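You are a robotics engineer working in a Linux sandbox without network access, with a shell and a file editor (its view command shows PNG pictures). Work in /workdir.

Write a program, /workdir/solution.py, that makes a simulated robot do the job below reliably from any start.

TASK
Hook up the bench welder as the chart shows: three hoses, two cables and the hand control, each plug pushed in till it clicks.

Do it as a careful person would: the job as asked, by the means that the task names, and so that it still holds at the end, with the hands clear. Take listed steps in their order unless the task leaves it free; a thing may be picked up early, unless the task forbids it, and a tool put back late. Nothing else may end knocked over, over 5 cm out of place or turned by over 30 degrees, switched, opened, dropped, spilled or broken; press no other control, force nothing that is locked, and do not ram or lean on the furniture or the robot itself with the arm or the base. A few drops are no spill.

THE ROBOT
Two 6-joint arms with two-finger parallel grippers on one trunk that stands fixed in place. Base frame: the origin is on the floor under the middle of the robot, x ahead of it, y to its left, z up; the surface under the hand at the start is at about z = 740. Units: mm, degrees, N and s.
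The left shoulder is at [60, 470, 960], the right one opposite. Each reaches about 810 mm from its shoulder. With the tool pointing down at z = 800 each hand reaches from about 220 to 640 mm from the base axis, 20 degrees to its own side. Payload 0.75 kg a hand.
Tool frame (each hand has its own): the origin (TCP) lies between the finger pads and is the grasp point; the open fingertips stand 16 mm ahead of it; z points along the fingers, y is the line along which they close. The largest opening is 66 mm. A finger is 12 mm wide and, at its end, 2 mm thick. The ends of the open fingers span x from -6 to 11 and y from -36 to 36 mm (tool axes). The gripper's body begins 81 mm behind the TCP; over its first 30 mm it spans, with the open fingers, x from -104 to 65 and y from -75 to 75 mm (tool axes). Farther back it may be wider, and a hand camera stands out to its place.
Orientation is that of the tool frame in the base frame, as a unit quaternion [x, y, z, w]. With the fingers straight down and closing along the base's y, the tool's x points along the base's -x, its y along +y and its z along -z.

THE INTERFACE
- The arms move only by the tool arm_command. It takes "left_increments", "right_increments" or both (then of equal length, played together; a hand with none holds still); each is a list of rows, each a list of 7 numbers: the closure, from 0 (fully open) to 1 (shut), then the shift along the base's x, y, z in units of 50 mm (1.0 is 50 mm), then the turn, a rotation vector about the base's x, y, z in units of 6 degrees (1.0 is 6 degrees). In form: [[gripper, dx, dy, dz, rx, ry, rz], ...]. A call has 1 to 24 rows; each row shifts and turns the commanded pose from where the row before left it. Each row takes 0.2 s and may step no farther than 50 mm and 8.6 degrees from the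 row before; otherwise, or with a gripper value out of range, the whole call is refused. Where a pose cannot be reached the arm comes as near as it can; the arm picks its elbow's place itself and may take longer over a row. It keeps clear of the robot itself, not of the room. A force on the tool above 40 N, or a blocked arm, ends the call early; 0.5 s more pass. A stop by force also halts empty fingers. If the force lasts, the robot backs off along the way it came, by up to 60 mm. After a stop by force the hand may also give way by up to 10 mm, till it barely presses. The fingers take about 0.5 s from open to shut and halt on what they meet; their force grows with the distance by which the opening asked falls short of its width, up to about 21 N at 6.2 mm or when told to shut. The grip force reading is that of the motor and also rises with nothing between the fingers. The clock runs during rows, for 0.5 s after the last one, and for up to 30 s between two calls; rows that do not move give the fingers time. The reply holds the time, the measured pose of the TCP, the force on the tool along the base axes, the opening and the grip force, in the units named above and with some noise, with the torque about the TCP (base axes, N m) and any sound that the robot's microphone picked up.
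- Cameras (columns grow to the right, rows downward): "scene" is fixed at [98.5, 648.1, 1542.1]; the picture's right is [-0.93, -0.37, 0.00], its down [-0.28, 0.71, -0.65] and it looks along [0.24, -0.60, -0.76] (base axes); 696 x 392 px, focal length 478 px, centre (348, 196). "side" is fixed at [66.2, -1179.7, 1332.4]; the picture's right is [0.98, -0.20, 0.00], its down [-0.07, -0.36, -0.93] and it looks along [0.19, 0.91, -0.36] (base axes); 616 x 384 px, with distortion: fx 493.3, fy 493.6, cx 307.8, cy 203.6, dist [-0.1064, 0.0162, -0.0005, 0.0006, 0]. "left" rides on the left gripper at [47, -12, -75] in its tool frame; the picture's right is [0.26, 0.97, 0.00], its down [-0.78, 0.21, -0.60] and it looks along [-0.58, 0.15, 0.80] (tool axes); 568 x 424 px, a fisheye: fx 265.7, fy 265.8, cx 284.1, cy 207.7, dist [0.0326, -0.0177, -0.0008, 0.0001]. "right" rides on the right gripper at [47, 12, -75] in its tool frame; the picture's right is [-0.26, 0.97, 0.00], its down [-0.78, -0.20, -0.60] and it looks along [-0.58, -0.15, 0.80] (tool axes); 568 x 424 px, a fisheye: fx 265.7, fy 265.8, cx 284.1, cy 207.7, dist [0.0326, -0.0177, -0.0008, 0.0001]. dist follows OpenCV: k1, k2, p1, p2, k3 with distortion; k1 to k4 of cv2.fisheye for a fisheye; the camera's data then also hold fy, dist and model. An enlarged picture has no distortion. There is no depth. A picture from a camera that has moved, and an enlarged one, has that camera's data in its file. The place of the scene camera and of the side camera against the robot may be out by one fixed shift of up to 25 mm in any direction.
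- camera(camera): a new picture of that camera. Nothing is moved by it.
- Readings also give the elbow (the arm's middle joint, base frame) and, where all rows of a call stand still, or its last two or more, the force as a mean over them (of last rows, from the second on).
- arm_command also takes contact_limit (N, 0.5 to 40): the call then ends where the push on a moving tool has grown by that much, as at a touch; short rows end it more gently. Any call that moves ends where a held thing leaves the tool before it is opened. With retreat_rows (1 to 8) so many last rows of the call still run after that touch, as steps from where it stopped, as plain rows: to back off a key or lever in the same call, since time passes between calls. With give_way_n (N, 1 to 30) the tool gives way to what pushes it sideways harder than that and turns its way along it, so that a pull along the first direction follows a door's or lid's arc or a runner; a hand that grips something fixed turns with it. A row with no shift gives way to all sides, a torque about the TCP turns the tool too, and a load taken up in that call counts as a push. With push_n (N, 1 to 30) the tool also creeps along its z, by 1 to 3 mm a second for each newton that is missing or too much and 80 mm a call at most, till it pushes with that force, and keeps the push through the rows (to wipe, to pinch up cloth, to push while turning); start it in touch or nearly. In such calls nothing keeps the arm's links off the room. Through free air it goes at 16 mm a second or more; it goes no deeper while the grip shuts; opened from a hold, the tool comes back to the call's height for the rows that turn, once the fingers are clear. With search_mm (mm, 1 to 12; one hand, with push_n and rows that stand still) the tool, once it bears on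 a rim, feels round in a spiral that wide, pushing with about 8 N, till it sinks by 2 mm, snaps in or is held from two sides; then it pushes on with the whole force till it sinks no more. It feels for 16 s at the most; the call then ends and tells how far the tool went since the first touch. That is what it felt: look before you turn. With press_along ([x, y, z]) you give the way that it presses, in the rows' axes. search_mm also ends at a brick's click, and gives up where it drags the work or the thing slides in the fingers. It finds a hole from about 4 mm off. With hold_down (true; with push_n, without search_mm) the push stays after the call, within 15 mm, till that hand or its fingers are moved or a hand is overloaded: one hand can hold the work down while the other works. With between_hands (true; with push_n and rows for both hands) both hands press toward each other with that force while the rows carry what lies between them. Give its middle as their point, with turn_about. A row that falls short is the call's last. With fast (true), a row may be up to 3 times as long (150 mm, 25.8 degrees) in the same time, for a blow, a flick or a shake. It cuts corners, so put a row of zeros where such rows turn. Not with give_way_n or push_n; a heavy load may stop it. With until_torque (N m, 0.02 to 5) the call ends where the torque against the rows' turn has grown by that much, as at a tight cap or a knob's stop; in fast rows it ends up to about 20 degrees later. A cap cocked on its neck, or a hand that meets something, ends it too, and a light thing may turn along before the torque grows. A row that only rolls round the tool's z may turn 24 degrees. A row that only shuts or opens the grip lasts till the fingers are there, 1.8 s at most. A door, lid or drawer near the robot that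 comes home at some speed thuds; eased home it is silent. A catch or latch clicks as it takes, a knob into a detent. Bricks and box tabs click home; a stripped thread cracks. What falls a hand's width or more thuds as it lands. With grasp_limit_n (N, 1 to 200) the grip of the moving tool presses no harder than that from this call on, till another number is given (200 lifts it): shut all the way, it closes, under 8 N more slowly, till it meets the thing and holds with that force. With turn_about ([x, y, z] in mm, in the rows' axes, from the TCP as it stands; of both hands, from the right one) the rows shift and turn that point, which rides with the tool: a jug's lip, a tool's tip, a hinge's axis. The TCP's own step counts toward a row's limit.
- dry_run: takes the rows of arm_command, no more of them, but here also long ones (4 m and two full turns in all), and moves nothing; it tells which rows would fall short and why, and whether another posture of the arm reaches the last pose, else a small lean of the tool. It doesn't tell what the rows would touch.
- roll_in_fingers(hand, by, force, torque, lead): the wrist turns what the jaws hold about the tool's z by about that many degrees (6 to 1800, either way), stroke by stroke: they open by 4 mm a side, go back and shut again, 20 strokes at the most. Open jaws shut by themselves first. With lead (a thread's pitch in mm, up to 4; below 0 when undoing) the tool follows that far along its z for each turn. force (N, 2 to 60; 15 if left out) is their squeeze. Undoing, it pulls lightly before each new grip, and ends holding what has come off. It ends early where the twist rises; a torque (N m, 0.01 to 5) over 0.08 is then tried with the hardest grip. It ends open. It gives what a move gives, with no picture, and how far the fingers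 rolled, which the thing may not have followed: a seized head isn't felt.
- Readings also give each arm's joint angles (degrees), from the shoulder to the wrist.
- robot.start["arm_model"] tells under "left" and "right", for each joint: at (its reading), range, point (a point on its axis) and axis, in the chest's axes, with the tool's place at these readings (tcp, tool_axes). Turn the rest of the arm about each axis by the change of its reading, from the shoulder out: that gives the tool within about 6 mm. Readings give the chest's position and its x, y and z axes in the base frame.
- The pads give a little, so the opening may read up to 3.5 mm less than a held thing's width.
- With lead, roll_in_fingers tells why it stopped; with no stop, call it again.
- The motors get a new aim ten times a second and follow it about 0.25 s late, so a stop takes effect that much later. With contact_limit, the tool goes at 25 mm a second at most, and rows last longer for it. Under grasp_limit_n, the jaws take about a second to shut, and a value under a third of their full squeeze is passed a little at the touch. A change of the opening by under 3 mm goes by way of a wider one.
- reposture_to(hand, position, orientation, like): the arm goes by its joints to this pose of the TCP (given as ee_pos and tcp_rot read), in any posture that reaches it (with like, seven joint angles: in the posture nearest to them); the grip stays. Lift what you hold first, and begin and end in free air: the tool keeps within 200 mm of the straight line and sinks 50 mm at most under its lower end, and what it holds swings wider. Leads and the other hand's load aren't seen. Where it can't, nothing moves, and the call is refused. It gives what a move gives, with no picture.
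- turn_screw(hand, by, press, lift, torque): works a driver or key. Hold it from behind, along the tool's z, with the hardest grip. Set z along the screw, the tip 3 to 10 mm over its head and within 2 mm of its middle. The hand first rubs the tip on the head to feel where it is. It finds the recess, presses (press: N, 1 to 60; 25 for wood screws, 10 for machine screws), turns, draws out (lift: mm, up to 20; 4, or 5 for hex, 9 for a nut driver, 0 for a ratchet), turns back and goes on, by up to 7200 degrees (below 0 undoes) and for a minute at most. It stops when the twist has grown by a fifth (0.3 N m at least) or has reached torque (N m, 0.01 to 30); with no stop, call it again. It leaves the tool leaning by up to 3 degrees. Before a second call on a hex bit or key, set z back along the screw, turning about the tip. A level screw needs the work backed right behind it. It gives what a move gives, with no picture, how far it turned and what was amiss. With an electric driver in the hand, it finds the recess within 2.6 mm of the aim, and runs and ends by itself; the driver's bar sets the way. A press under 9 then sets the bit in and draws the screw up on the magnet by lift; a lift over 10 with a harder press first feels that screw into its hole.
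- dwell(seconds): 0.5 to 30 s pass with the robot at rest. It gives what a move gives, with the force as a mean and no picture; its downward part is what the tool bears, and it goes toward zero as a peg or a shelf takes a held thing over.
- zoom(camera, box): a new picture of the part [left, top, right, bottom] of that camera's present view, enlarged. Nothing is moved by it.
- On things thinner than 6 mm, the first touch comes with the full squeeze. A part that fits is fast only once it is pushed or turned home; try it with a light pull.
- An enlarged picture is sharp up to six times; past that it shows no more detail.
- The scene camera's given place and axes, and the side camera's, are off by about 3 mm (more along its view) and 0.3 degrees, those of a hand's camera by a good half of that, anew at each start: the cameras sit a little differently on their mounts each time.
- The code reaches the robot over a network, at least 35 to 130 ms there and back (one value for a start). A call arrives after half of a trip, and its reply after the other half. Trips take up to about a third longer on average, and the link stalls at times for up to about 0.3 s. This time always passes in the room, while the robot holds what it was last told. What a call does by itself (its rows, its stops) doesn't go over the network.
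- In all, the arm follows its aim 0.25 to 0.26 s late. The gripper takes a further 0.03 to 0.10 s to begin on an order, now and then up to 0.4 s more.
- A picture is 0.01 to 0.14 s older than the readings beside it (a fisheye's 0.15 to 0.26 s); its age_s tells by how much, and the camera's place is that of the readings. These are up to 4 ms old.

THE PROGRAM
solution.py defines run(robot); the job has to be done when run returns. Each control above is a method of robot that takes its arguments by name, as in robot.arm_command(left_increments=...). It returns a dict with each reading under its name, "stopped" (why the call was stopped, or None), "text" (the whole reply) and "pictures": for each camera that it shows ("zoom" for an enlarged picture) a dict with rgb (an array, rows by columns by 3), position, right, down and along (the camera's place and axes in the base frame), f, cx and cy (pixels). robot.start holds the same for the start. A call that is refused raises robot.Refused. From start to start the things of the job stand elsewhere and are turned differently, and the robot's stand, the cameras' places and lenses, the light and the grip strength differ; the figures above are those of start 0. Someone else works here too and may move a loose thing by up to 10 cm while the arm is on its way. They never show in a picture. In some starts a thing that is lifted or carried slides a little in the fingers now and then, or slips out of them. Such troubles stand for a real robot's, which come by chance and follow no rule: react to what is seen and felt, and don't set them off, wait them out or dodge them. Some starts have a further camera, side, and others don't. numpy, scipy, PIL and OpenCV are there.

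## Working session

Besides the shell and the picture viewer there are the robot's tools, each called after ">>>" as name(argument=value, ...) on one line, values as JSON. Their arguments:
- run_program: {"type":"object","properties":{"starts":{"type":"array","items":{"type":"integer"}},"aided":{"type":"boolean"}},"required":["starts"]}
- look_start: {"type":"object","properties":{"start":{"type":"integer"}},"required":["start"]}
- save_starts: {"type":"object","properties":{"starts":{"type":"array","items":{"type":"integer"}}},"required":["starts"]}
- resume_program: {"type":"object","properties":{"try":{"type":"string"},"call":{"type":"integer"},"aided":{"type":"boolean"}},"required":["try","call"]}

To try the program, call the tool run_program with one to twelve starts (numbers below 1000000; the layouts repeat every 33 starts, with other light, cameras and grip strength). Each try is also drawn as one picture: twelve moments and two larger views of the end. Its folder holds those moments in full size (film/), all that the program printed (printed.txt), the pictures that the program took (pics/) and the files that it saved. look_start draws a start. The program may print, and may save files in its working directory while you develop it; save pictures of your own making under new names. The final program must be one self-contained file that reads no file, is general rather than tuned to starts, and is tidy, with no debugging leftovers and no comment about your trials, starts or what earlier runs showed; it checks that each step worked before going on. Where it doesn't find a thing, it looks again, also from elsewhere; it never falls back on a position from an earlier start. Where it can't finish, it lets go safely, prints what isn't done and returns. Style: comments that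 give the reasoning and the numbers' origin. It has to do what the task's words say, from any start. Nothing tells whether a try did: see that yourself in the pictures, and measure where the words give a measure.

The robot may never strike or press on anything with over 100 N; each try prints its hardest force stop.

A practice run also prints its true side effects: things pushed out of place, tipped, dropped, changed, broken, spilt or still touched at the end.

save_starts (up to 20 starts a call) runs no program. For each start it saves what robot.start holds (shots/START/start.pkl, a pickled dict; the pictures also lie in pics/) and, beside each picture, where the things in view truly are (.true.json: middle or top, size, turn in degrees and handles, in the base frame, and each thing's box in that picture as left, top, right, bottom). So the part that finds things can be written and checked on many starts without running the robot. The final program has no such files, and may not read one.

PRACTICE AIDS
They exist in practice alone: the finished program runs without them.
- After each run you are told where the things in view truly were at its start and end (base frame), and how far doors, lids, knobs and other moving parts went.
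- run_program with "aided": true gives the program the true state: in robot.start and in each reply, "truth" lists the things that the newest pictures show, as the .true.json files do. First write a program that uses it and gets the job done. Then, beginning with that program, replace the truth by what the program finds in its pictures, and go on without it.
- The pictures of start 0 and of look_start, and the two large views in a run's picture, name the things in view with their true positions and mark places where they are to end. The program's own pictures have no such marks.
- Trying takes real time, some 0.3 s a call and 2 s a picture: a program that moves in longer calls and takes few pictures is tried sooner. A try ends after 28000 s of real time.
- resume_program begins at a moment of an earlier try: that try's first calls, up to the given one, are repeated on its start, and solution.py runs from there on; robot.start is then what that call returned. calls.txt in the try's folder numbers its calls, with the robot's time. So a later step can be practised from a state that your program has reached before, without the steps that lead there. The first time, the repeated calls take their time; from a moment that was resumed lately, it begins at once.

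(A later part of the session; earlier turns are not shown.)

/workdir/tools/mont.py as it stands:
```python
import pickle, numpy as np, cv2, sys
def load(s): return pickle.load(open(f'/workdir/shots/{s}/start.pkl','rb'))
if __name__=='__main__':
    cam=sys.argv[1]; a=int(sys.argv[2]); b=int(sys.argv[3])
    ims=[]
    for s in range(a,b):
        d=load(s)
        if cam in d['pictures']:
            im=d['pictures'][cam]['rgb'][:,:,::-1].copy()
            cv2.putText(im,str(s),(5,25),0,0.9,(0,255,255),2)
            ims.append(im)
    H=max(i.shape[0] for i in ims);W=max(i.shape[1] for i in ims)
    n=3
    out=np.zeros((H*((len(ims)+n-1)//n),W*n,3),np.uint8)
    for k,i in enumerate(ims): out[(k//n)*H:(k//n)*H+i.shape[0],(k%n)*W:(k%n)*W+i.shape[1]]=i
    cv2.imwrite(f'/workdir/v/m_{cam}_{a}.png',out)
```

View /workdir/v/m_scene_0.png

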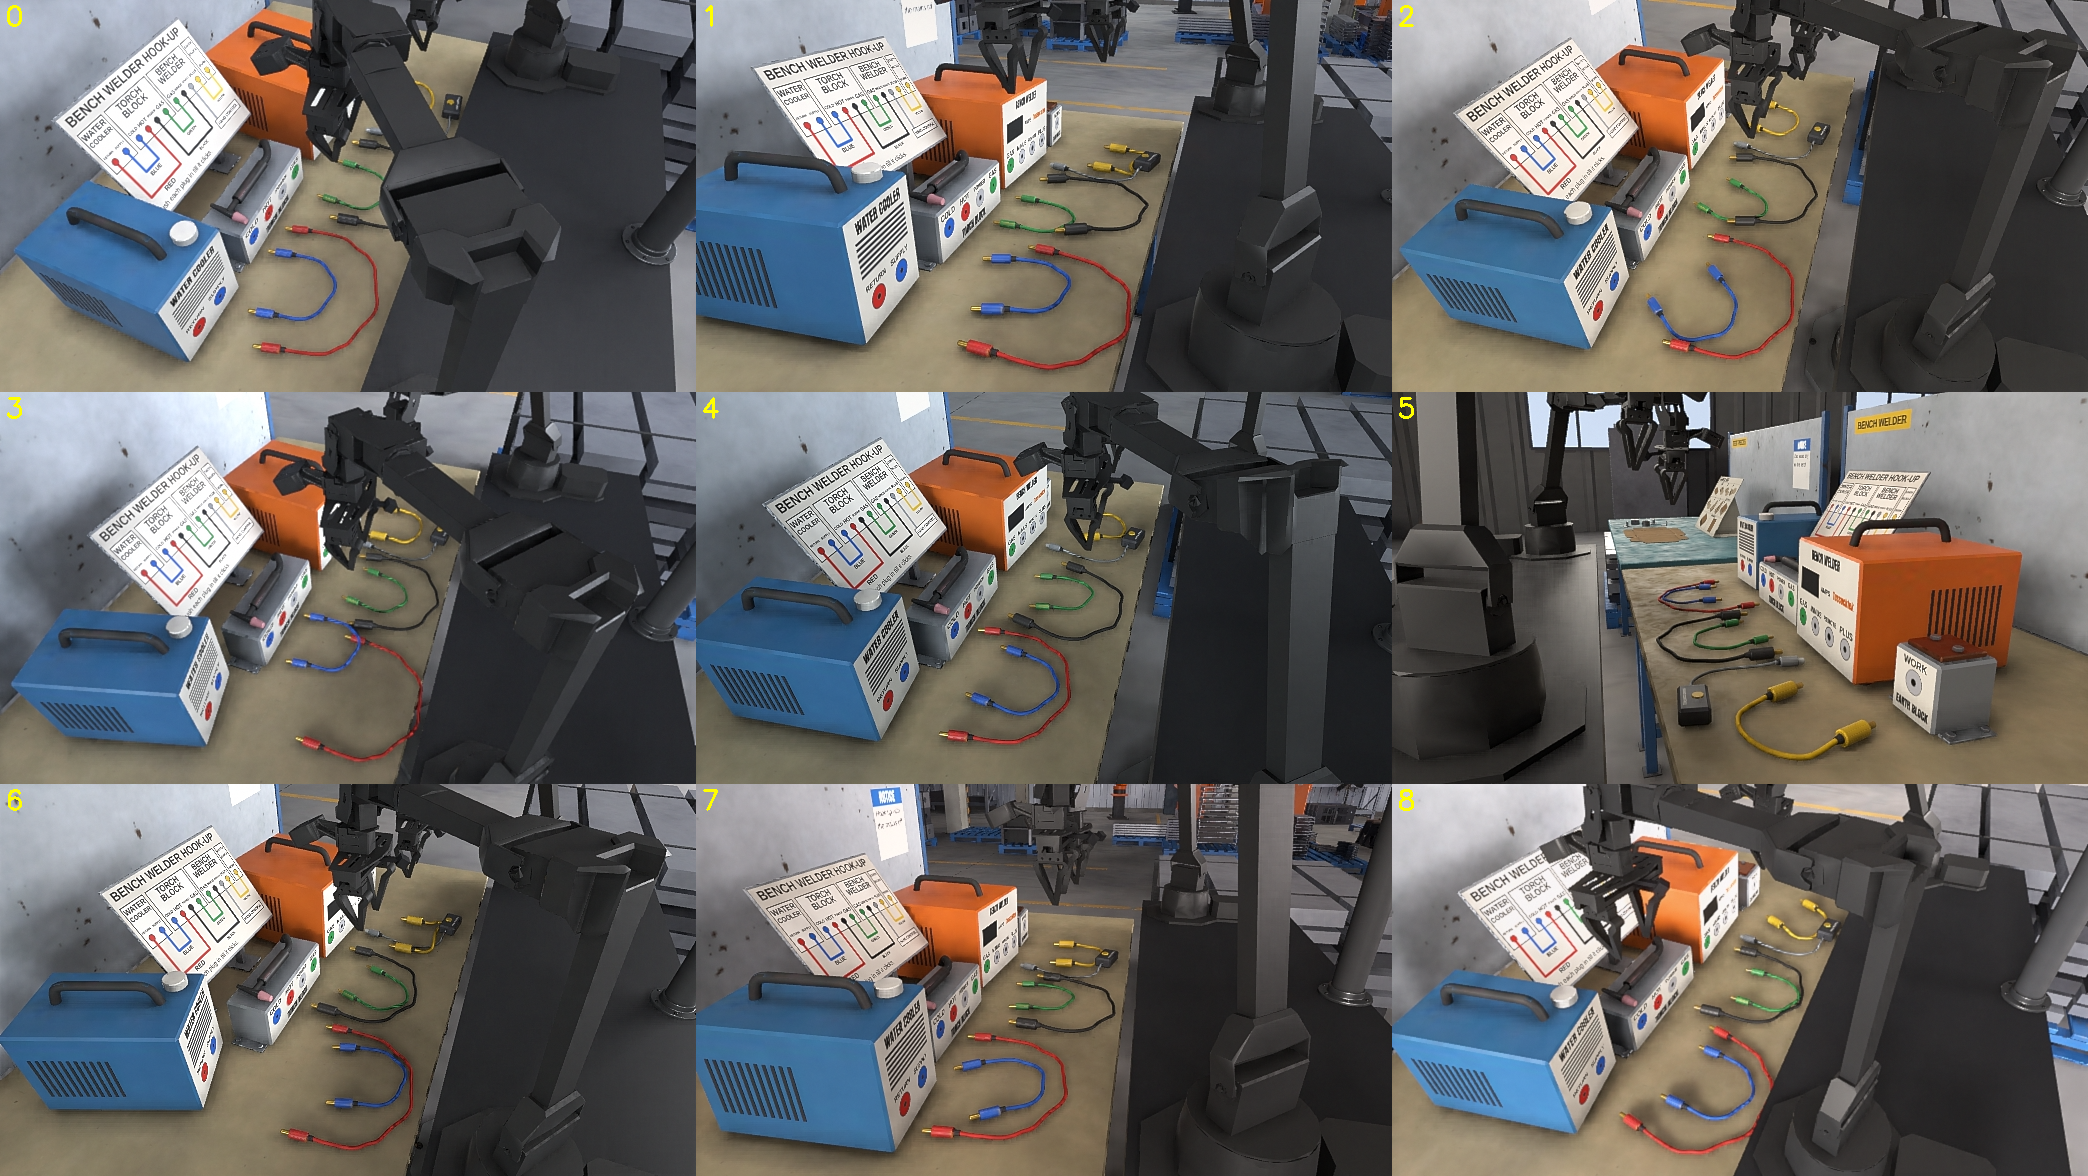

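View /workdir/v/m_right_0.png

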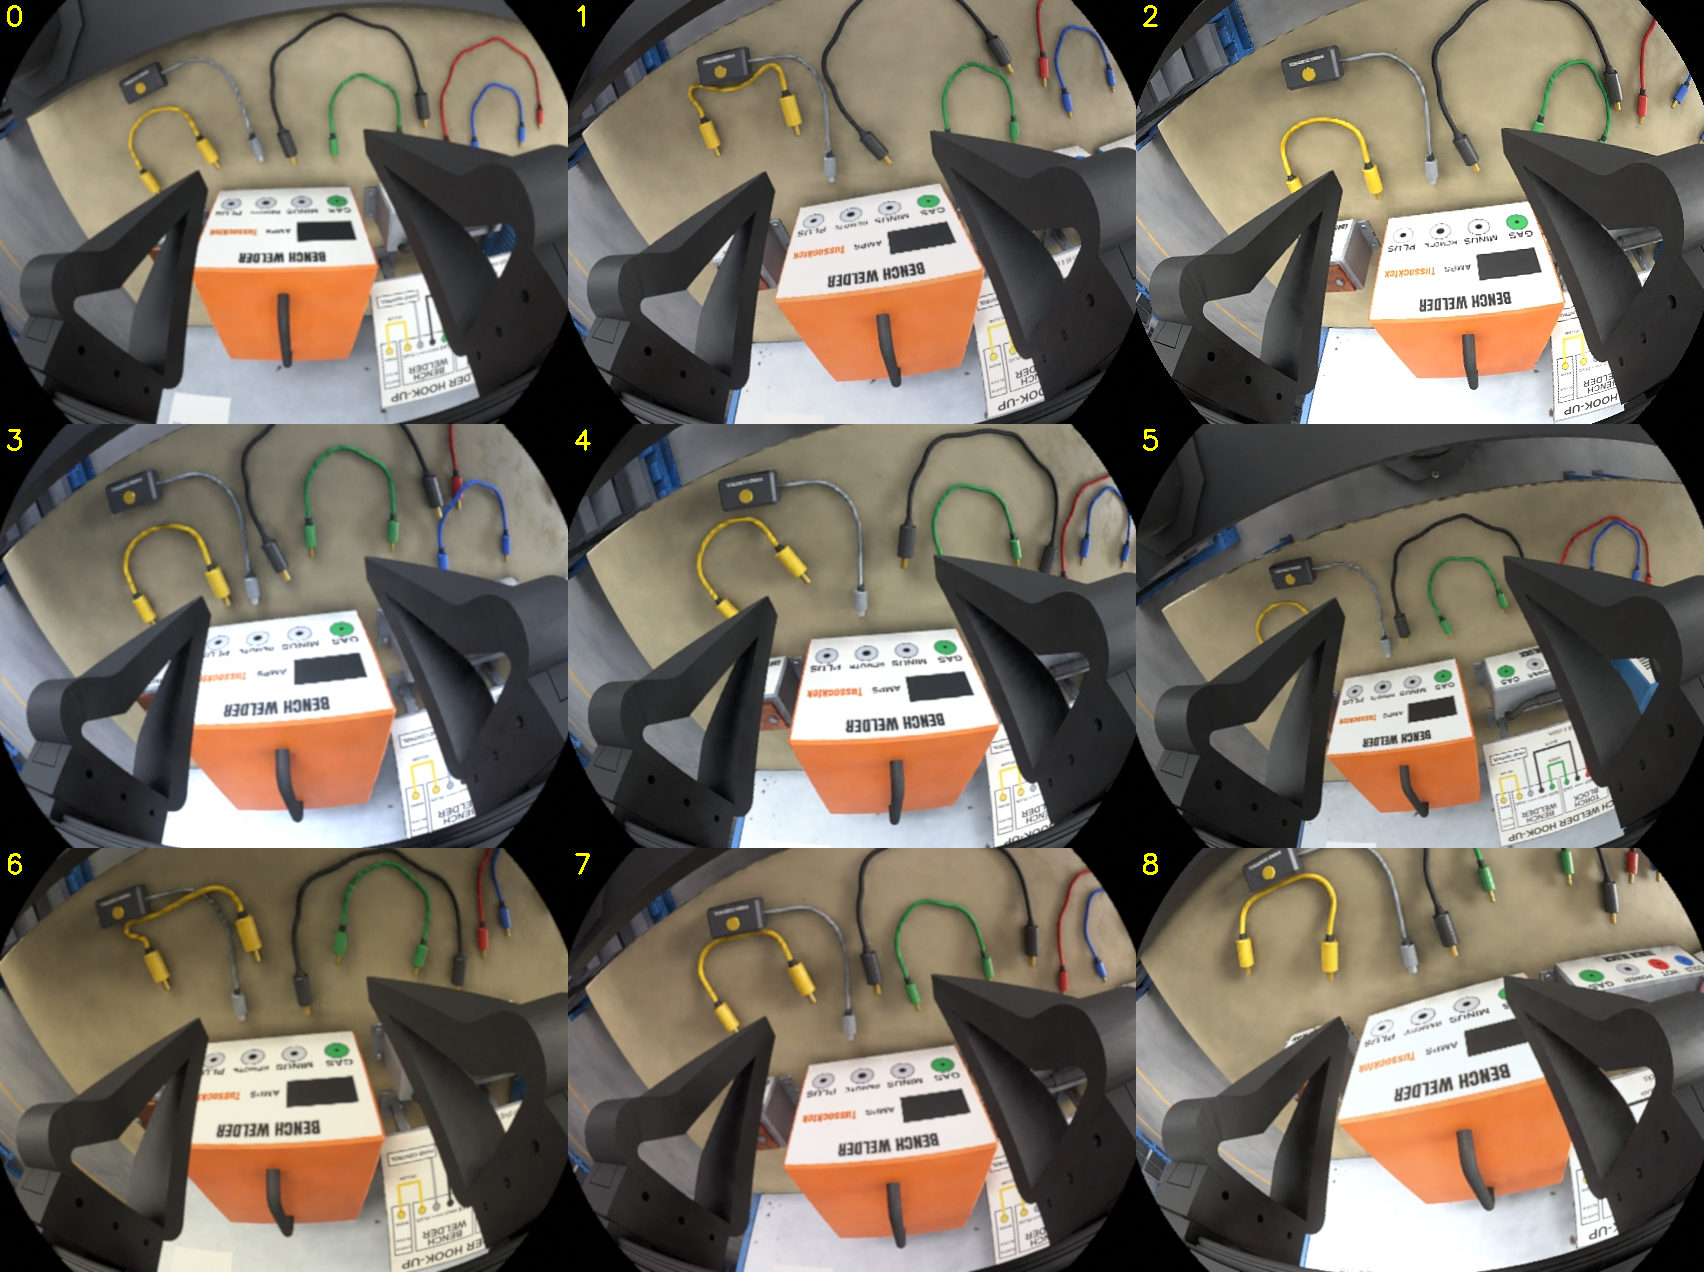

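```bash
cd /workdir; python3 tools/mont.py scene 9 21; python3 tools/mont.py scene 21 33
python3 - <<'E'
import json,glob
names=set()
for s in range(33):
    T={}
    for f in glob.glob(f'/workdir/shots/{s}/pics/*.true.json'):
        for t in json.load(open(f))['things']:
            names.add(t['name'])
            if 'plug' in t['name']:
                T[(t['name'],tuple(t['centre']))]=t
            elif 'grey' in t['name']: T[(t['name'],tuple(t['centre']))]=t
    print(s, ' '.join(f"{k[0][:3]}({k[1][0]:.0f},{k[1][1]:.0f},{k[1][2]:.0f},{t.get('yaw',0)+90:.0f})" for k,t in sorted(T.items())))
print(names)
E
```

```text
0 bla(336,83,751,10) bla(374,-145,751,10) blu(395,331,748,12) blu(422,204,748,12) gre(391,-72,747,-1) gre(392,41,747,-1) gre(252,-236,745,90) red(356,385,748,14) red(416,140,748,14) yel(360,-278,751,15) yel(396,-411,751,15)
1 bla(342,129,751,26) bla(443,-79,751,26) blu(394,383,748,18) blu(433,259,748,18) gre(468,145,747,0) gre(469,32,747,0) gre(333,-149,745,90) red(373,208,748,-1) red(377,460,748,-1) yel(348,-316,751,-4) yel(359,-178,751,-5)
2 bla(412,187,751,17) bla(479,-35,751,17) blu(425,335,748,-37) blu(504,438,748,-37) gre(469,64,747,-22) gre(512,169,747,-22) gre(376,-97,745,90) red(431,498,748,3) red(443,246,748,3) yel(485,-318,751,-5) yel(497,-180,751,-5)
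3 bla(363,128,751,12) bla(410,-98,751,12) blu(457,270,748,6) blu(472,141,748,6) gre(394,-49,747,-9) gre(411,63,747,-9) gre(321,-151,745,90) red(361,170,748,-1) red(365,422,748,-1) yel(425,-189,751,2) yel(429,-327,751,2)
4 bla(418,-171,751,-14) bla(475,53,751,-14) blu(461,140,748,-7) blu(478,269,748,-7) gre(451,-7,747,12) gre(475,-117,747,12) gre(367,-249,745,90) red(483,348,748,10) red(525,100,748,10) yel(412,-325,751,22) yel(464,-453,751,22)
5 bla(450,-186,751,-2) bla(457,45,751,-2) blu(440,186,748,-7) blu(457,315,748,-8) gre(445,0,747,14) gre(472,-110,747,14) gre(361,-235,745,90) red(479,365,748,9) red(516,115,748,8) yel(432,-331,751,18) yel(475,-462,751,18)
6 bla(452,-63,751,-1) bla(457,168,751,-1) blu(338,378,748,17) blu(377,254,748,17) gre(397,-4,747,-16) gre(428,104,747,-16) gre(329,-161,745,90) red(386,462,748,5) red(409,211,748,5) yel(361,-112,751,2) yel(366,-250,751,2)
7 bla(388,-139,751,-2) bla(394,92,751,-2) blu(385,356,748,33) blu(455,247,748,33) gre(422,19,747,7) gre(437,-93,747,7) gre(336,-187,745,90) red(438,406,748,6) red(465,155,748,6) yel(375,-233,751,7) yel(392,-370,751,7)
8 bla(385,195,751,5) bla(389,-34,751,3) blu(333,295,748,-5) blu(343,425,748,-5) gre(334,136,747,-2) gre(339,30,747,3) gre(285,-101,745,90) red(337,241,748,-12) red(389,488,748,-12) yel(308,-315,751,-27) yel(371,-192,751,-27)
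9 bla(411,-114,751,-4) bla(428,116,751,-4) blu(424,350,748,11) blu(450,223,748,11) gre(397,48,747,33) gre(458,-47,747,33) gre(345,-171,745,90) red(416,423,748,6) red(444,173,748,6) yel(349,-373,751,-25) yel(408,-248,751,-26)
10 bla(391,156,751,0) bla(393,-75,751,0) blu(408,418,748,6) blu(422,289,748,6) gre(459,97,747,11) gre(481,-14,747,11) gre(307,-157,745,90) red(440,480,748,4) red(460,229,748,4) yel(400,-363,751,-12) yel(428,-228,751,-12)
11 bla(385,-76,751,-2) bla(394,155,751,-2) blu(433,402,748,2) blu(438,272,748,2) gre(400,-16,747,-6) gre(411,96,747,-6) gre(298,-157,745,90) red(434,203,748,-1) red(440,455,748,-1) yel(326,-231,751,18) yel(375,-358,751,22)
12 bla(351,-40,751,-4) bla(369,191,751,-4) blu(365,423,748,3) blu(376,313,749,13) gre(403,139,747,11) gre(424,28,747,11) gre(257,-111,745,90) red(403,497,748,-2) red(428,247,748,4) yel(293,-186,751,22) yel(346,-312,751,23)
13 bla(431,74,751,9) bla(468,-154,751,9) blu(442,346,748,20) blu(486,224,748,20) gre(479,0,747,-19) gre(516,107,747,-19) gre(337,-238,745,90) red(454,406,748,18) red(530,165,748,18) yel(468,-274,751,5) yel(481,-412,751,5)
14 bla(438,-197,751,-5) bla(455,34,751,-5) blu(419,141,748,-1) blu(431,267,748,-3) gre(342,-113,747,-17) gre(376,-7,748,-18) gre(319,-266,745,90) red(470,339,748,5) red(484,89,748,1) yel(389,-450,751,-22) yel(441,-322,751,-22)
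15 bla(450,18,751,-4) bla(466,248,751,-4) blu(479,487,748,17) blu(518,363,748,17) gre(480,88,747,-20) gre(520,193,747,-20) gre(371,-32,745,90) red(432,539,748,17) red(507,298,748,17) yel(407,-210,751,-22) yel(460,-82,751,-23)
16 bla(374,98,751,4) bla(391,-133,751,4) blu(352,340,748,15) blu(385,214,748,15) gre(435,-6,747,-12) gre(459,105,747,-12) gre(292,-203,745,90) red(382,418,748,1) red(387,166,748,1) yel(357,-404,751,-32) yel(429,-287,751,-32)
17 bla(400,140,751,9) bla(438,-88,751,9) blu(461,417,748,11) blu(485,290,748,11) gre(445,-36,747,-11) gre(467,75,747,-11) gre(376,-154,745,90) red(409,455,748,2) red(419,204,748,2) yel(402,-363,751,-30) yel(471,-243,751,-30)
18 bla(393,-88,751,-5) bla(413,142,751,-5) blu(391,257,748,-36) blu(467,363,748,-36) gre(384,-21,747,-6) gre(396,91,747,-6) gre(268,-205,745,90) red(363,463,748,25) red(470,234,748,25) yel(355,-361,751,-8) yel(372,-224,751,-7)
19 bla(357,50,751,14) bla(414,-173,751,14) blu(467,65,748,0) blu(473,193,748,0) gre(402,-131,747,-1) gre(405,-18,747,-1) gre(296,-264,745,90) red(409,370,748,16) red(483,141,748,18) yel(429,-433,751,-5) yel(441,-295,751,-5)
20 bla(381,23,751,-5) bla(402,253,751,-5) blu(450,378,748,0) blu(451,508,748,0) gre(425,135,747,22) gre(467,31,747,22) gre(316,-73,745,90) red(441,554,748,4) red(460,303,748,4) yel(339,-227,751,-5) yel(353,-90,751,-6)
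21 bla(425,-74,751,-11) bla(470,153,751,-11) blu(463,280,748,-1) blu(464,410,748,-1) gre(503,-23,747,-18) gre(539,84,747,-18) gre(336,-178,745,90) red(382,448,748,22) red(478,215,748,22) yel(468,-362,751,-10) yel(492,-226,751,-10)
22 bla(334,-67,751,-18) bla(407,152,751,-18) blu(378,394,748,9) blu(402,279,749,16) gre(431,55,747,15) gre(460,-54,747,15) gre(326,-138,745,90) red(425,463,748,0) red(459,214,748,5) yel(348,-229,751,32) yel(421,-346,751,32)
23 bla(393,-170,751,-12) bla(442,56,751,-12) blu(438,288,748,4) blu(447,158,748,4) gre(408,-119,747,-6) gre(419,-7,747,-6) gre(305,-249,745,90) red(385,117,748,-4) red(401,369,748,-4) yel(411,-451,751,-6) yel(424,-313,751,-6)
24 bla(400,78,751,9) bla(410,-148,751,10) blu(307,304,748,11) blu(338,213,749,32) gre(344,18,747,-12) gre(368,128,747,-11) gre(290,-214,745,90) red(347,450,748,17) red(408,205,748,15) yel(306,-376,751,-1) yel(310,-238,751,-2)
25 bla(422,59,751,5) bla(444,-172,751,5) blu(348,175,748,-23) blu(399,295,748,-23) gre(442,-107,747,-5) gre(452,6,747,-5) gre(295,-285,745,90) red(372,369,748,3) red(387,117,748,3) yel(383,-462,751,-7) yel(400,-325,751,-7)
26 bla(463,247,751,3) bla(476,16,751,3) blu(427,480,748,22) blu(477,360,748,22) gre(428,94,747,-12) gre(452,204,747,-12) gre(380,-56,745,90) red(373,321,748,-25) red(479,550,748,-25) yel(407,-65,751,2) yel(411,-203,751,2)
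27 bla(442,200,751,12) bla(491,-26,751,12) blu(471,434,748,23) blu(521,314,748,23) gre(462,42,747,-5) gre(471,155,747,-5) gre(350,-103,745,90) red(387,496,748,10) red(431,248,748,10) yel(433,-196,751,23) yel(488,-323,751,23)
28 bla(450,-71,751,-11) bla(495,155,751,-11) blu(456,259,748,-5) blu(468,388,748,-5) gre(456,-6,747,-2) gre(460,107,747,-2) gre(362,-180,745,90) red(425,465,748,2) red(433,213,748,2) yel(453,-335,751,-11) yel(480,-200,751,-11)
29 bla(421,140,751,9) bla(456,-88,751,9) blu(408,395,748,15) blu(444,303,748,33) gre(379,87,747,15) gre(409,-22,747,15) gre(330,-171,745,90) red(445,486,748,5) red(446,225,748,0) yel(358,-189,751,24) yel(413,-315,751,24)
30 bla(428,-134,751,-11) bla(472,92,751,-11) blu(459,350,748,34) blu(531,242,748,34) gre(448,29,747,6) gre(460,-83,747,6) gre(323,-248,745,90) red(413,408,748,4) red(429,156,748,4) yel(364,-250,751,27) yel(426,-373,751,27)
31 bla(375,-37,751,-7) bla(405,192,751,-7) blu(336,312,748,-24) blu(389,431,748,-24) gre(423,38,747,-10) gre(443,149,747,-10) gre(300,-147,745,90) red(370,265,748,-2) red(380,517,748,-2) yel(373,-185,751,8) yel(392,-322,751,8)
32 bla(387,97,751,14) bla(444,-127,751,14) blu(429,333,748,7) blu(445,204,748,7) gre(378,30,747,25) gre(426,-72,747,25) gre(318,-198,745,90) red(390,392,748,15) red(453,148,748,15) yel(407,-256,751,27) yel(471,-379,751,27)
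{'black cable', 'yellow cable', 'red plug', 'black plug', 'grey lead', 'blue hose', 'blue plug', 'red hose', 'yellow plug', 'green plug', 'green hose'}
```

View /workdir/v/m_scene_9.png

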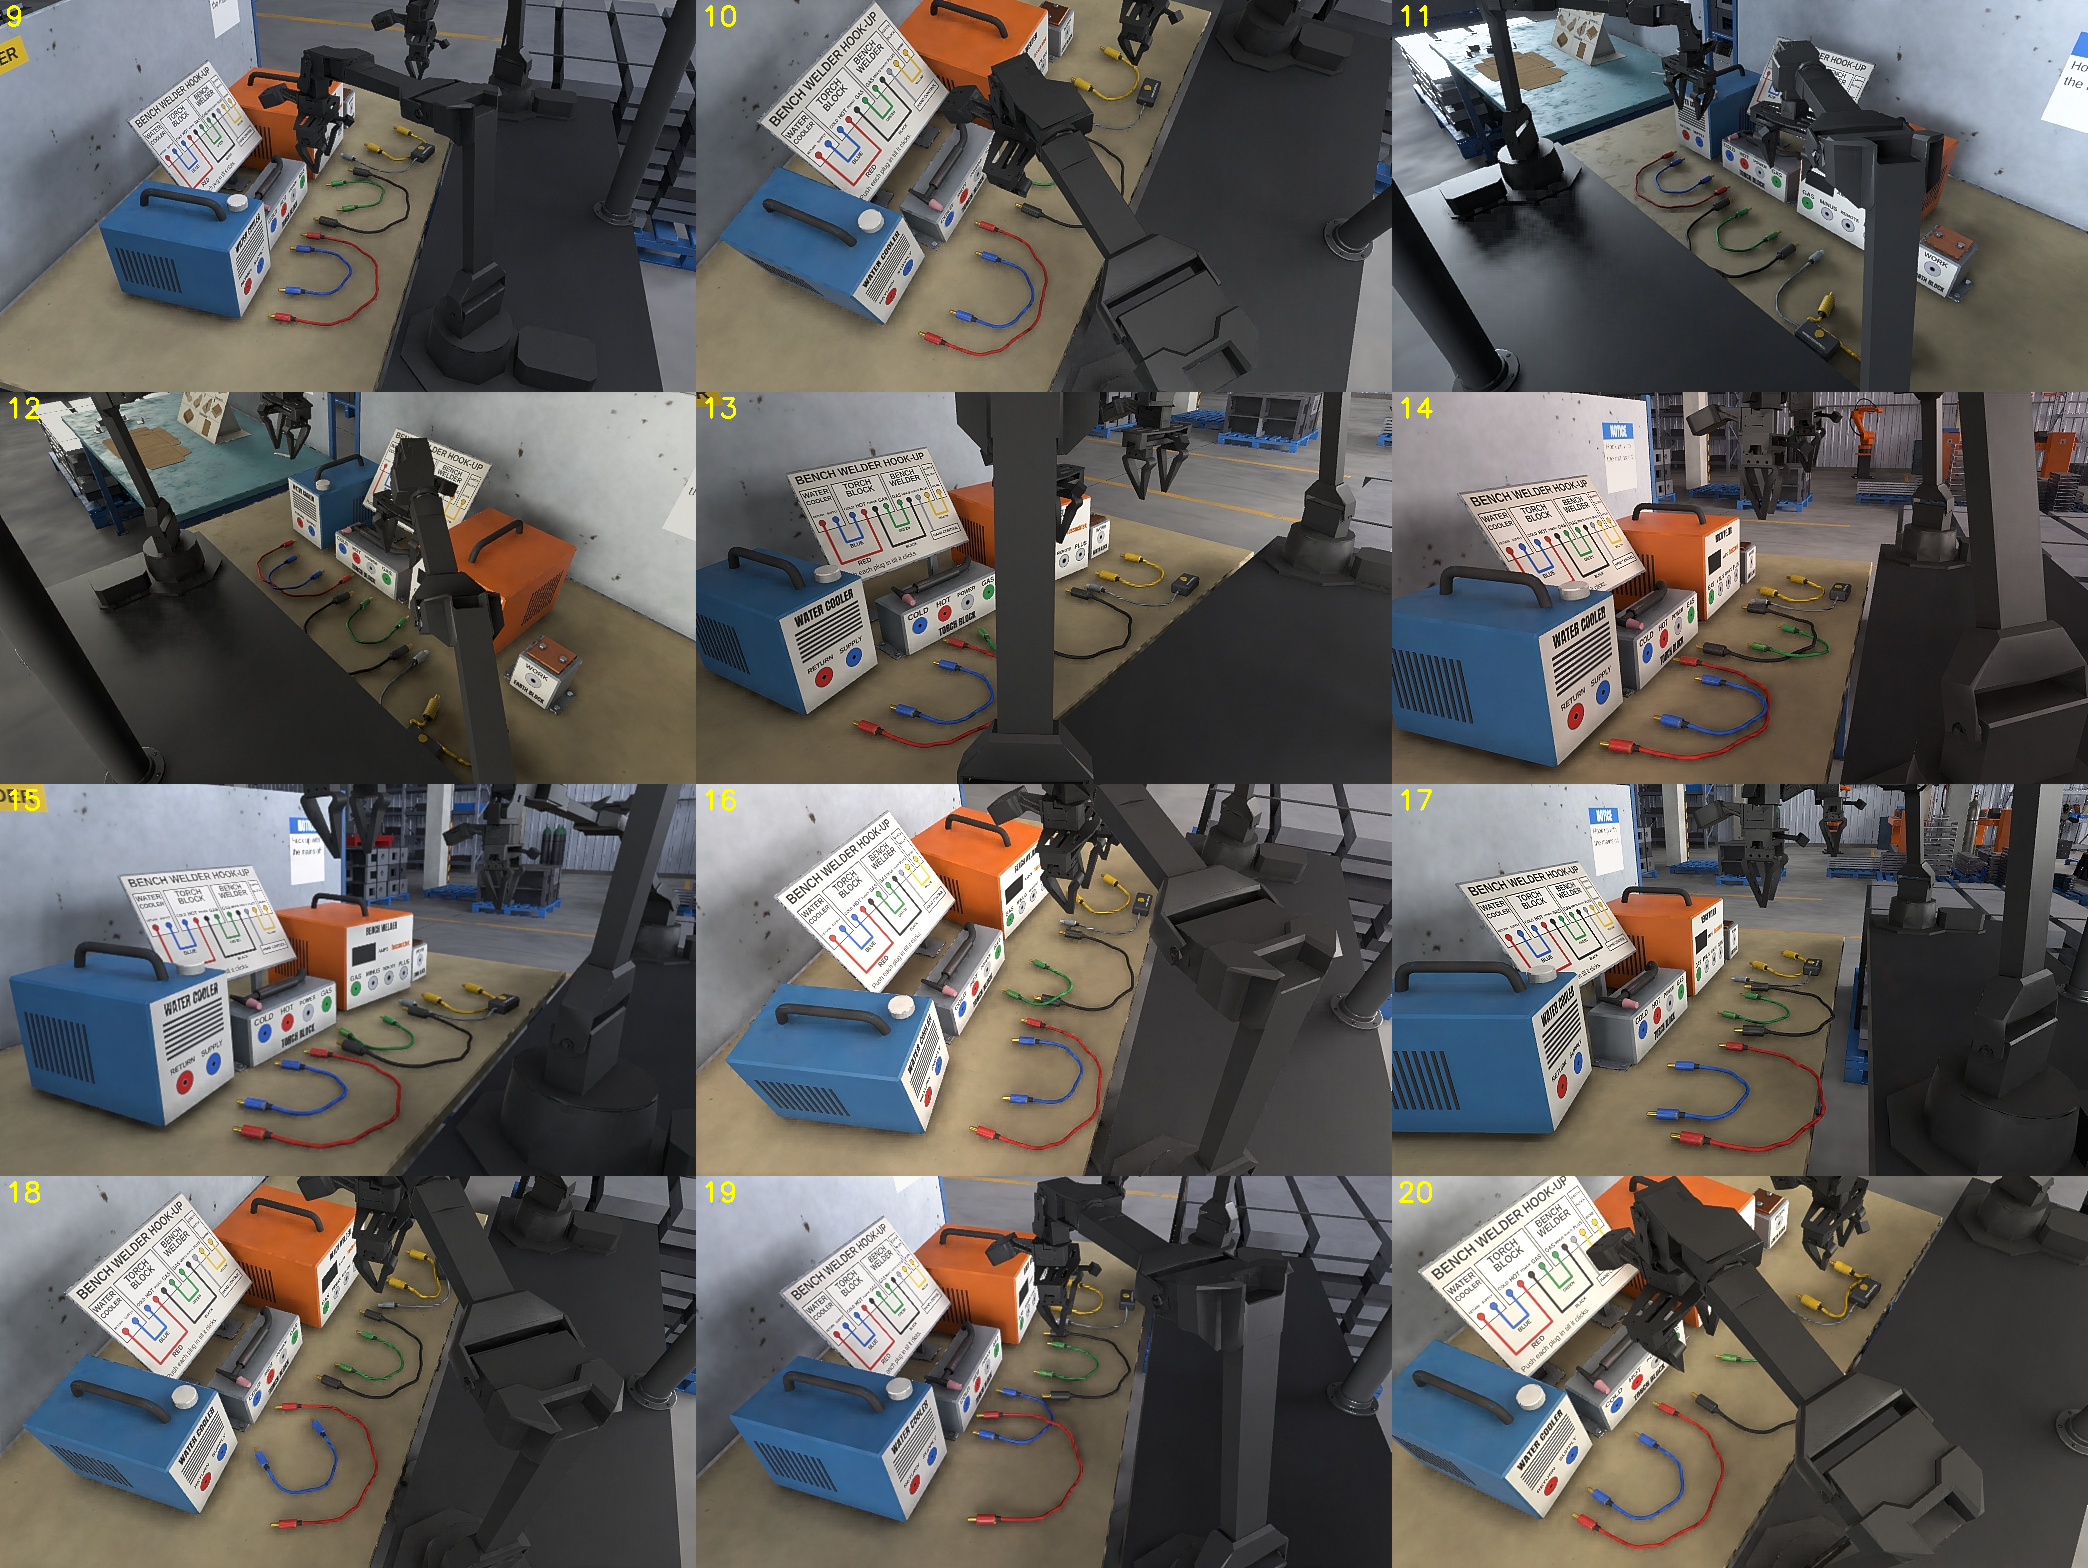

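View /workdir/v/m_scene_21.png

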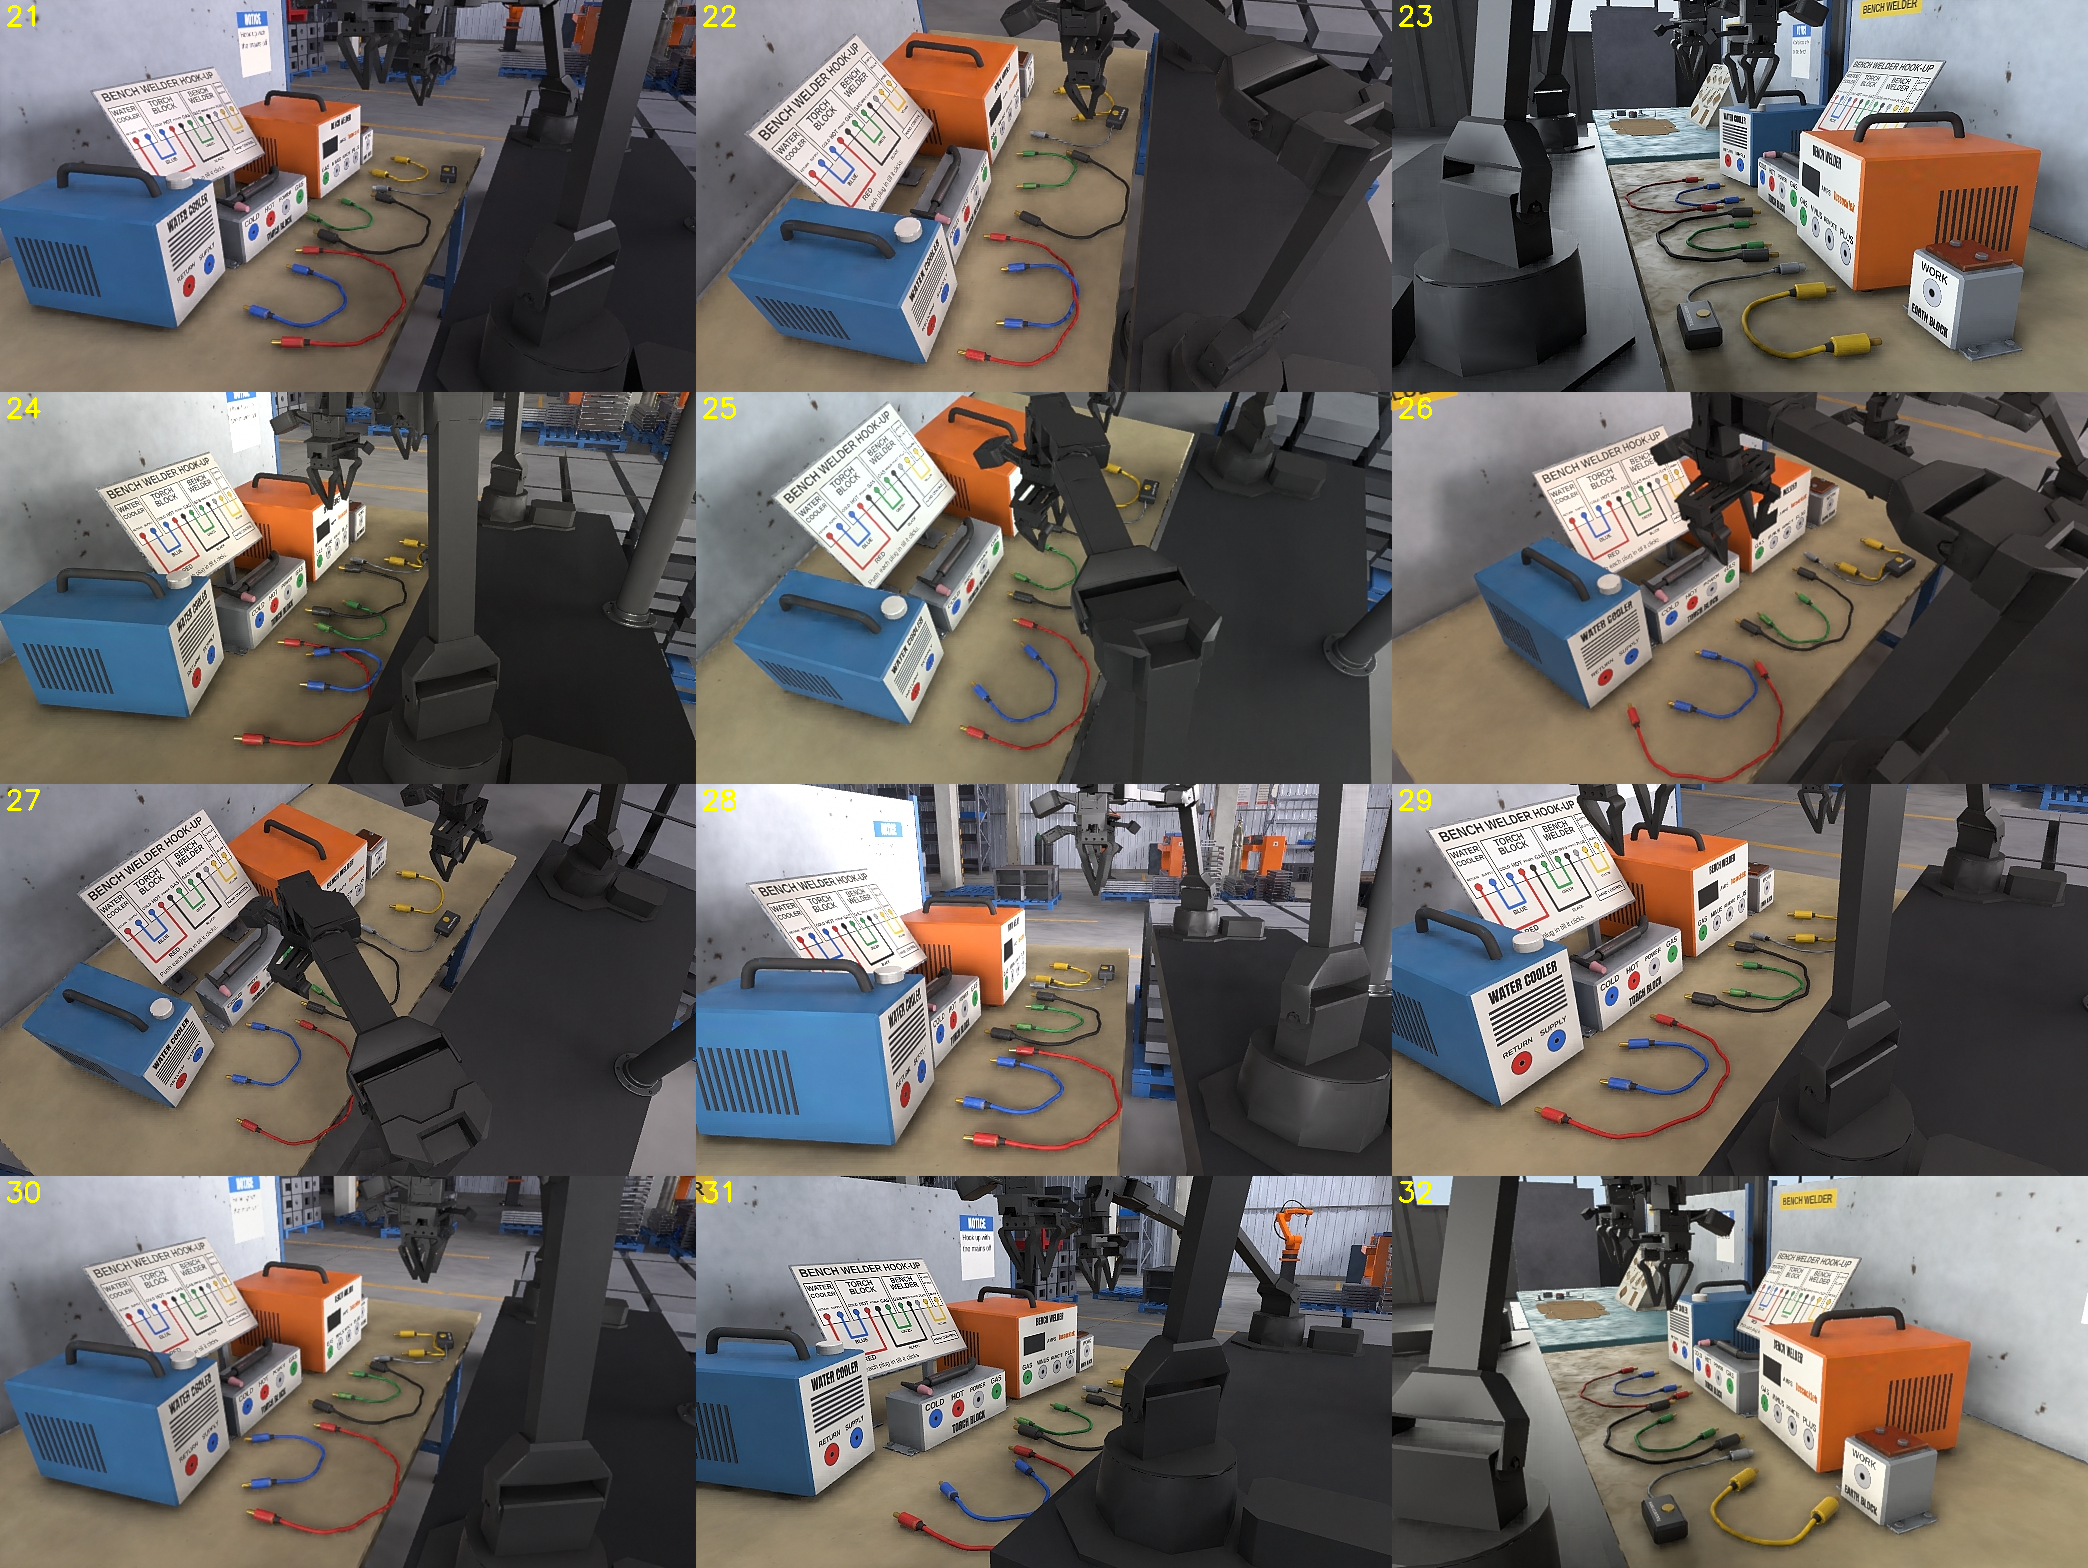

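```bash
cd /workdir; cat > solution.py <<'E'
import numpy as np, pickle, time
from scipy.spatial.transform import Rotation as Rot
def R_of(yaw,pitch):
    R0=np.array([[-1,0,0],[0,1,0],[0,0,-1.]])
    return Rot.from_euler('z',yaw,degrees=True).as_matrix()@Rot.from_euler('y',-pitch,degrees=True).as_matrix()@R0
def run(robot):
    st=robot.start
    cmd={h:(np.array(st[h+'_ee_pos']),Rot.from_quat(st[h+'_tcp_rot']).as_matrix()) for h in('left','right')}
    log=[]
    def go(h,p,R,g=0):
        p0,R0=cmd[h]; p=np.array(p,float)
        rv=Rot.from_matrix(R@R0.T).as_rotvec(degrees=True)
        n=int(max(1,np.ceil(np.linalg.norm(p-p0)/25),np.ceil(np.linalg.norm(rv)/6)))
        rows=[[g,*((p-p0)/n/50),*(rv/n/6)]]*n+[[g,0,0,0,0,0,0]]*2
        t=time.time()
        r=robot.arm_command(**{h+'_increments':[list(map(float,x)) for x in rows]})
        cmd[h]=(p,R)
        print('---',h,p,time.time()-t,list(r['pictures'].keys())); print(r['text'])
        log.append(r)
        return r
    def zoom(c,b):
        t=time.time()
        r=robot.zoom(camera=c,box=b); print('zoom',time.time()-t,r['text'],{k:{a:(b if a!='rgb' else b.shape) for a,b in v.items()} for k,v in r['pictures'].items()}); log.append(r)
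    zoom('scene',[40,10,260,220])
    go('left',[300,330,950],R_of(0,0))
    go('right',[300,-130,950],R_of(0,0))
    go('right',[300,-130,880],R_of(0,20))
    t=time.time(); r=robot.camera(camera='right'); print('cam',time.time()-t,r['text'],r.keys()); log.append(r)
    zoom('right',[184,100,384,250])
    go('right',[400,-130,830],R_of(0,40))
    zoom('right',[184,100,384,250])
    zoom('right',[234,140,334,240])
    zoom('side',[200,100,500,350])
    zoom('side',[330,150,450,300])
    go('left',[380,200,830],R_of(0,40))
    zoom('left',[184,100,384,250])
    zoom('scene',[150,100,400,350])
    go('left',[380,200,830],R_of(0,40),1)
    pickle.dump(log,open('log.pkl','wb'))
E
```

```text
(no output)
```

>>> run_program(starts=[0], aided=true)

```text
start 0: the program ran to its end; ended at 14 s after 15 calls; force stops 0; side effects: none; picture: runs/003_start0/film.png
truly, at the start (base frame, mm): blue hose middle [330.0, 251.0, 744.0]; blue plug middle [395.0, 331.0, 748.0], turned -78.0 degrees; blue plug middle [422.0, 204.0, 748.0], turned -78.0 degrees; red hose middle [271.0, 234.0, 744.0]; red plug middle [356.0, 385.0, 748.0], turned -76.0 degrees; red plug middle [416.0, 140.0, 748.0], turned -76.0 degrees; green hose middle [314.0, -14.0, 744.0]; green plug middle [392.0, 41.0, 747.0], turned -91.0 degrees; green plug middle [391.0, -72.0, 747.0], turned -91.0 degrees; black cable middle [239.0, -51.0, 744.0]; black plug middle [336.0, 83.0, 751.0], turned -80.0 degrees; black plug middle [374.0, -145.0, 751.0], turned -80.0 degrees; yellow cable middle [299.0, -366.0, 745.0]; yellow plug middle [360.0, -278.0, 751.0], turned -75.0 degrees; yellow plug middle [396.0, -411.0, 751.0], turned -75.0 degrees; grey lead middle [252.0, -236.0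, 745.0]
truly, at the end (base frame, mm): blue hose middle [330.0, 251.0, 744.0]; blue plug middle [395.0, 331.0, 748.0], turned -78.0 degrees; blue plug middle [422.0, 204.0, 748.0], turned -78.0 degrees; red hose middle [271.0, 234.0, 744.0]; red plug middle [356.0, 385.0, 748.0], turned -76.0 degrees; red plug middle [416.0, 140.0, 748.0], turned -76.0 degrees; green hose middle [314.0, -14.0, 744.0]; green plug middle [392.0, 41.0, 747.0], turned -91.0 degrees; green plug middle [391.0, -72.0, 747.0], turned -91.0 degrees; black cable middle [239.0, -51.0, 744.0]; black plug middle [336.0, 83.0, 751.0], turned -80.0 degrees; black plug middle [374.0, -145.0, 751.0], turned -80.0 degrees; yellow cable middle [299.0, -366.0, 745.0]; yellow plug middle [360.0, -278.0, 751.0], turned -75.0 degrees; yellow plug middle [396.0, -411.0, 751.0], turned -75.0 degrees; grey lead middle [252.0, -236.0, 745.0]
': 1251.8, 'cx': 97.0, 'cy': 137.1, 'age_s': 0.042, 'rgb': (385, 616, 3)}}
--- left [380. 200. 830.] 1.2715775966644287 []
t: 11.8
left_ee_pos: [375.5, 204.0, 832.0]
left_tcp_rot: [0.003, 0.94, -0.002, 0.34]
left_contact_force: [-3.5, 5.8, 3.5]
left_mean force: [-3.59, 5.53, 2.5]
left_moment: [-0.21, 0.19, -0.09]
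left_opening: 66.3
left_finger_force: 0.0
left_joint angles: [54.7, 17.7, 0.0, 126.2, -73.8, 32.8, 117.9]
left_elbow: [147.2, 348.9, 1229.9]
right_ee_pos: [397.8, -132.9, 829.4]
right_tcp_rot: [-0.003, 0.94, 0.0, 0.341]
right_contact_force: [-4.2, -5.9, 3.3]
right_mean force: [-3.77, -5.33, 3.55]
right_moment: [-0.05, 0.01, -0.16]
right_opening: 66.0
right_finger_force: 0.2
right_joint angles: [58.1, 27.1, 0.0, 109.3, -62.4, 37.7, 107.1]
right_elbow: [158.4, -308.3, 1200.1]
left joints allow a turn about the tool's z of: [290.0, -50.0]
chest position: [-0.0, 0.1, 959.9]
chest axes: [[1.0, 0.0, 0.0], [0.0, 1.0, 0.0], [0.0, 0.0, 1.0]]
zoom 1.6448755264282227 2.57 times; it has an f, cx and cy of its own {'zoom': {'position': array([291.1, 192.5, 860.5]), 'right': array([-0.1904,  0.9679, -0.1641]), 'down': array([0.2154, 0.2044, 0.9549]), 'along': array([ 0.9578,  0.1464, -0.2474]), 'f': 682.9, 'cx': 284.1, 'cy': 379.4, 'age_s': 0.212, 'rgb': (568, 568, 3)}}
zoom 1.080944299697876 1.57 times; it has an f, cx and cy of its own {'zoom': {'position': array([  98.5,  648.1, 1542.1]), 'right': array([-0.9295, -0.3689,  0.    ]), 'down': array([-0.2816,  0.7094, -0.6461]), 'along': array([ 0.2383, -0.6005, -0.7632]), 'f': 749.1, 'cx': 462.5, 'cy': 150.5, 'age_s': 0.031, 'rgb': (392, 696, 3)}}
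--- left [380. 200. 830.] 0.809053897857666 []
t: 13.6
left_ee_pos: [376.0, 203.6, 832.1]
left_tcp_rot: [0.002, 0.94, -0.001, 0.34]
left_contact_force: [-3.3, 6.3, 2.4]
left_mean force: [-3.54, 5.8, 2.55]
left_moment: [-0.15, 0.07, -0.17]
left_opening: 0.0
left_finger_force: 16.6
left_joint angles: [54.7, 17.8, 0.0, 126.0, -73.5, 32.9, 117.6]
left_elbow: [146.1, 349.8, 1226.8]
right_ee_pos: [397.9, -132.7, 829.4]
right_tcp_rot: [-0.003, 0.94, 0.0, 0.341]
right_contact_force: [-3.9, -5.3, 3.1]
right_mean force: [-3.35, -5.04, 3.05]
right_moment: [-0.04, 0.04, -0.1]
right_opening: 66.0
right_finger_force: 0.1
right_joint angles: [58.1, 27.1, 0.0, 109.2, -62.4, 37.7, 107.1]
right_elbow: [158.4, -308.3, 1200.1]
left joints allow a turn about the tool's z of: [290.0, -50.0]
chest position: [-0.0, 0.1, 959.9]
chest axes: [[1.0, 0.0, 0.0], [0.0, 1.0, 0.0], [0.0, 0.0, 1.0]]
```

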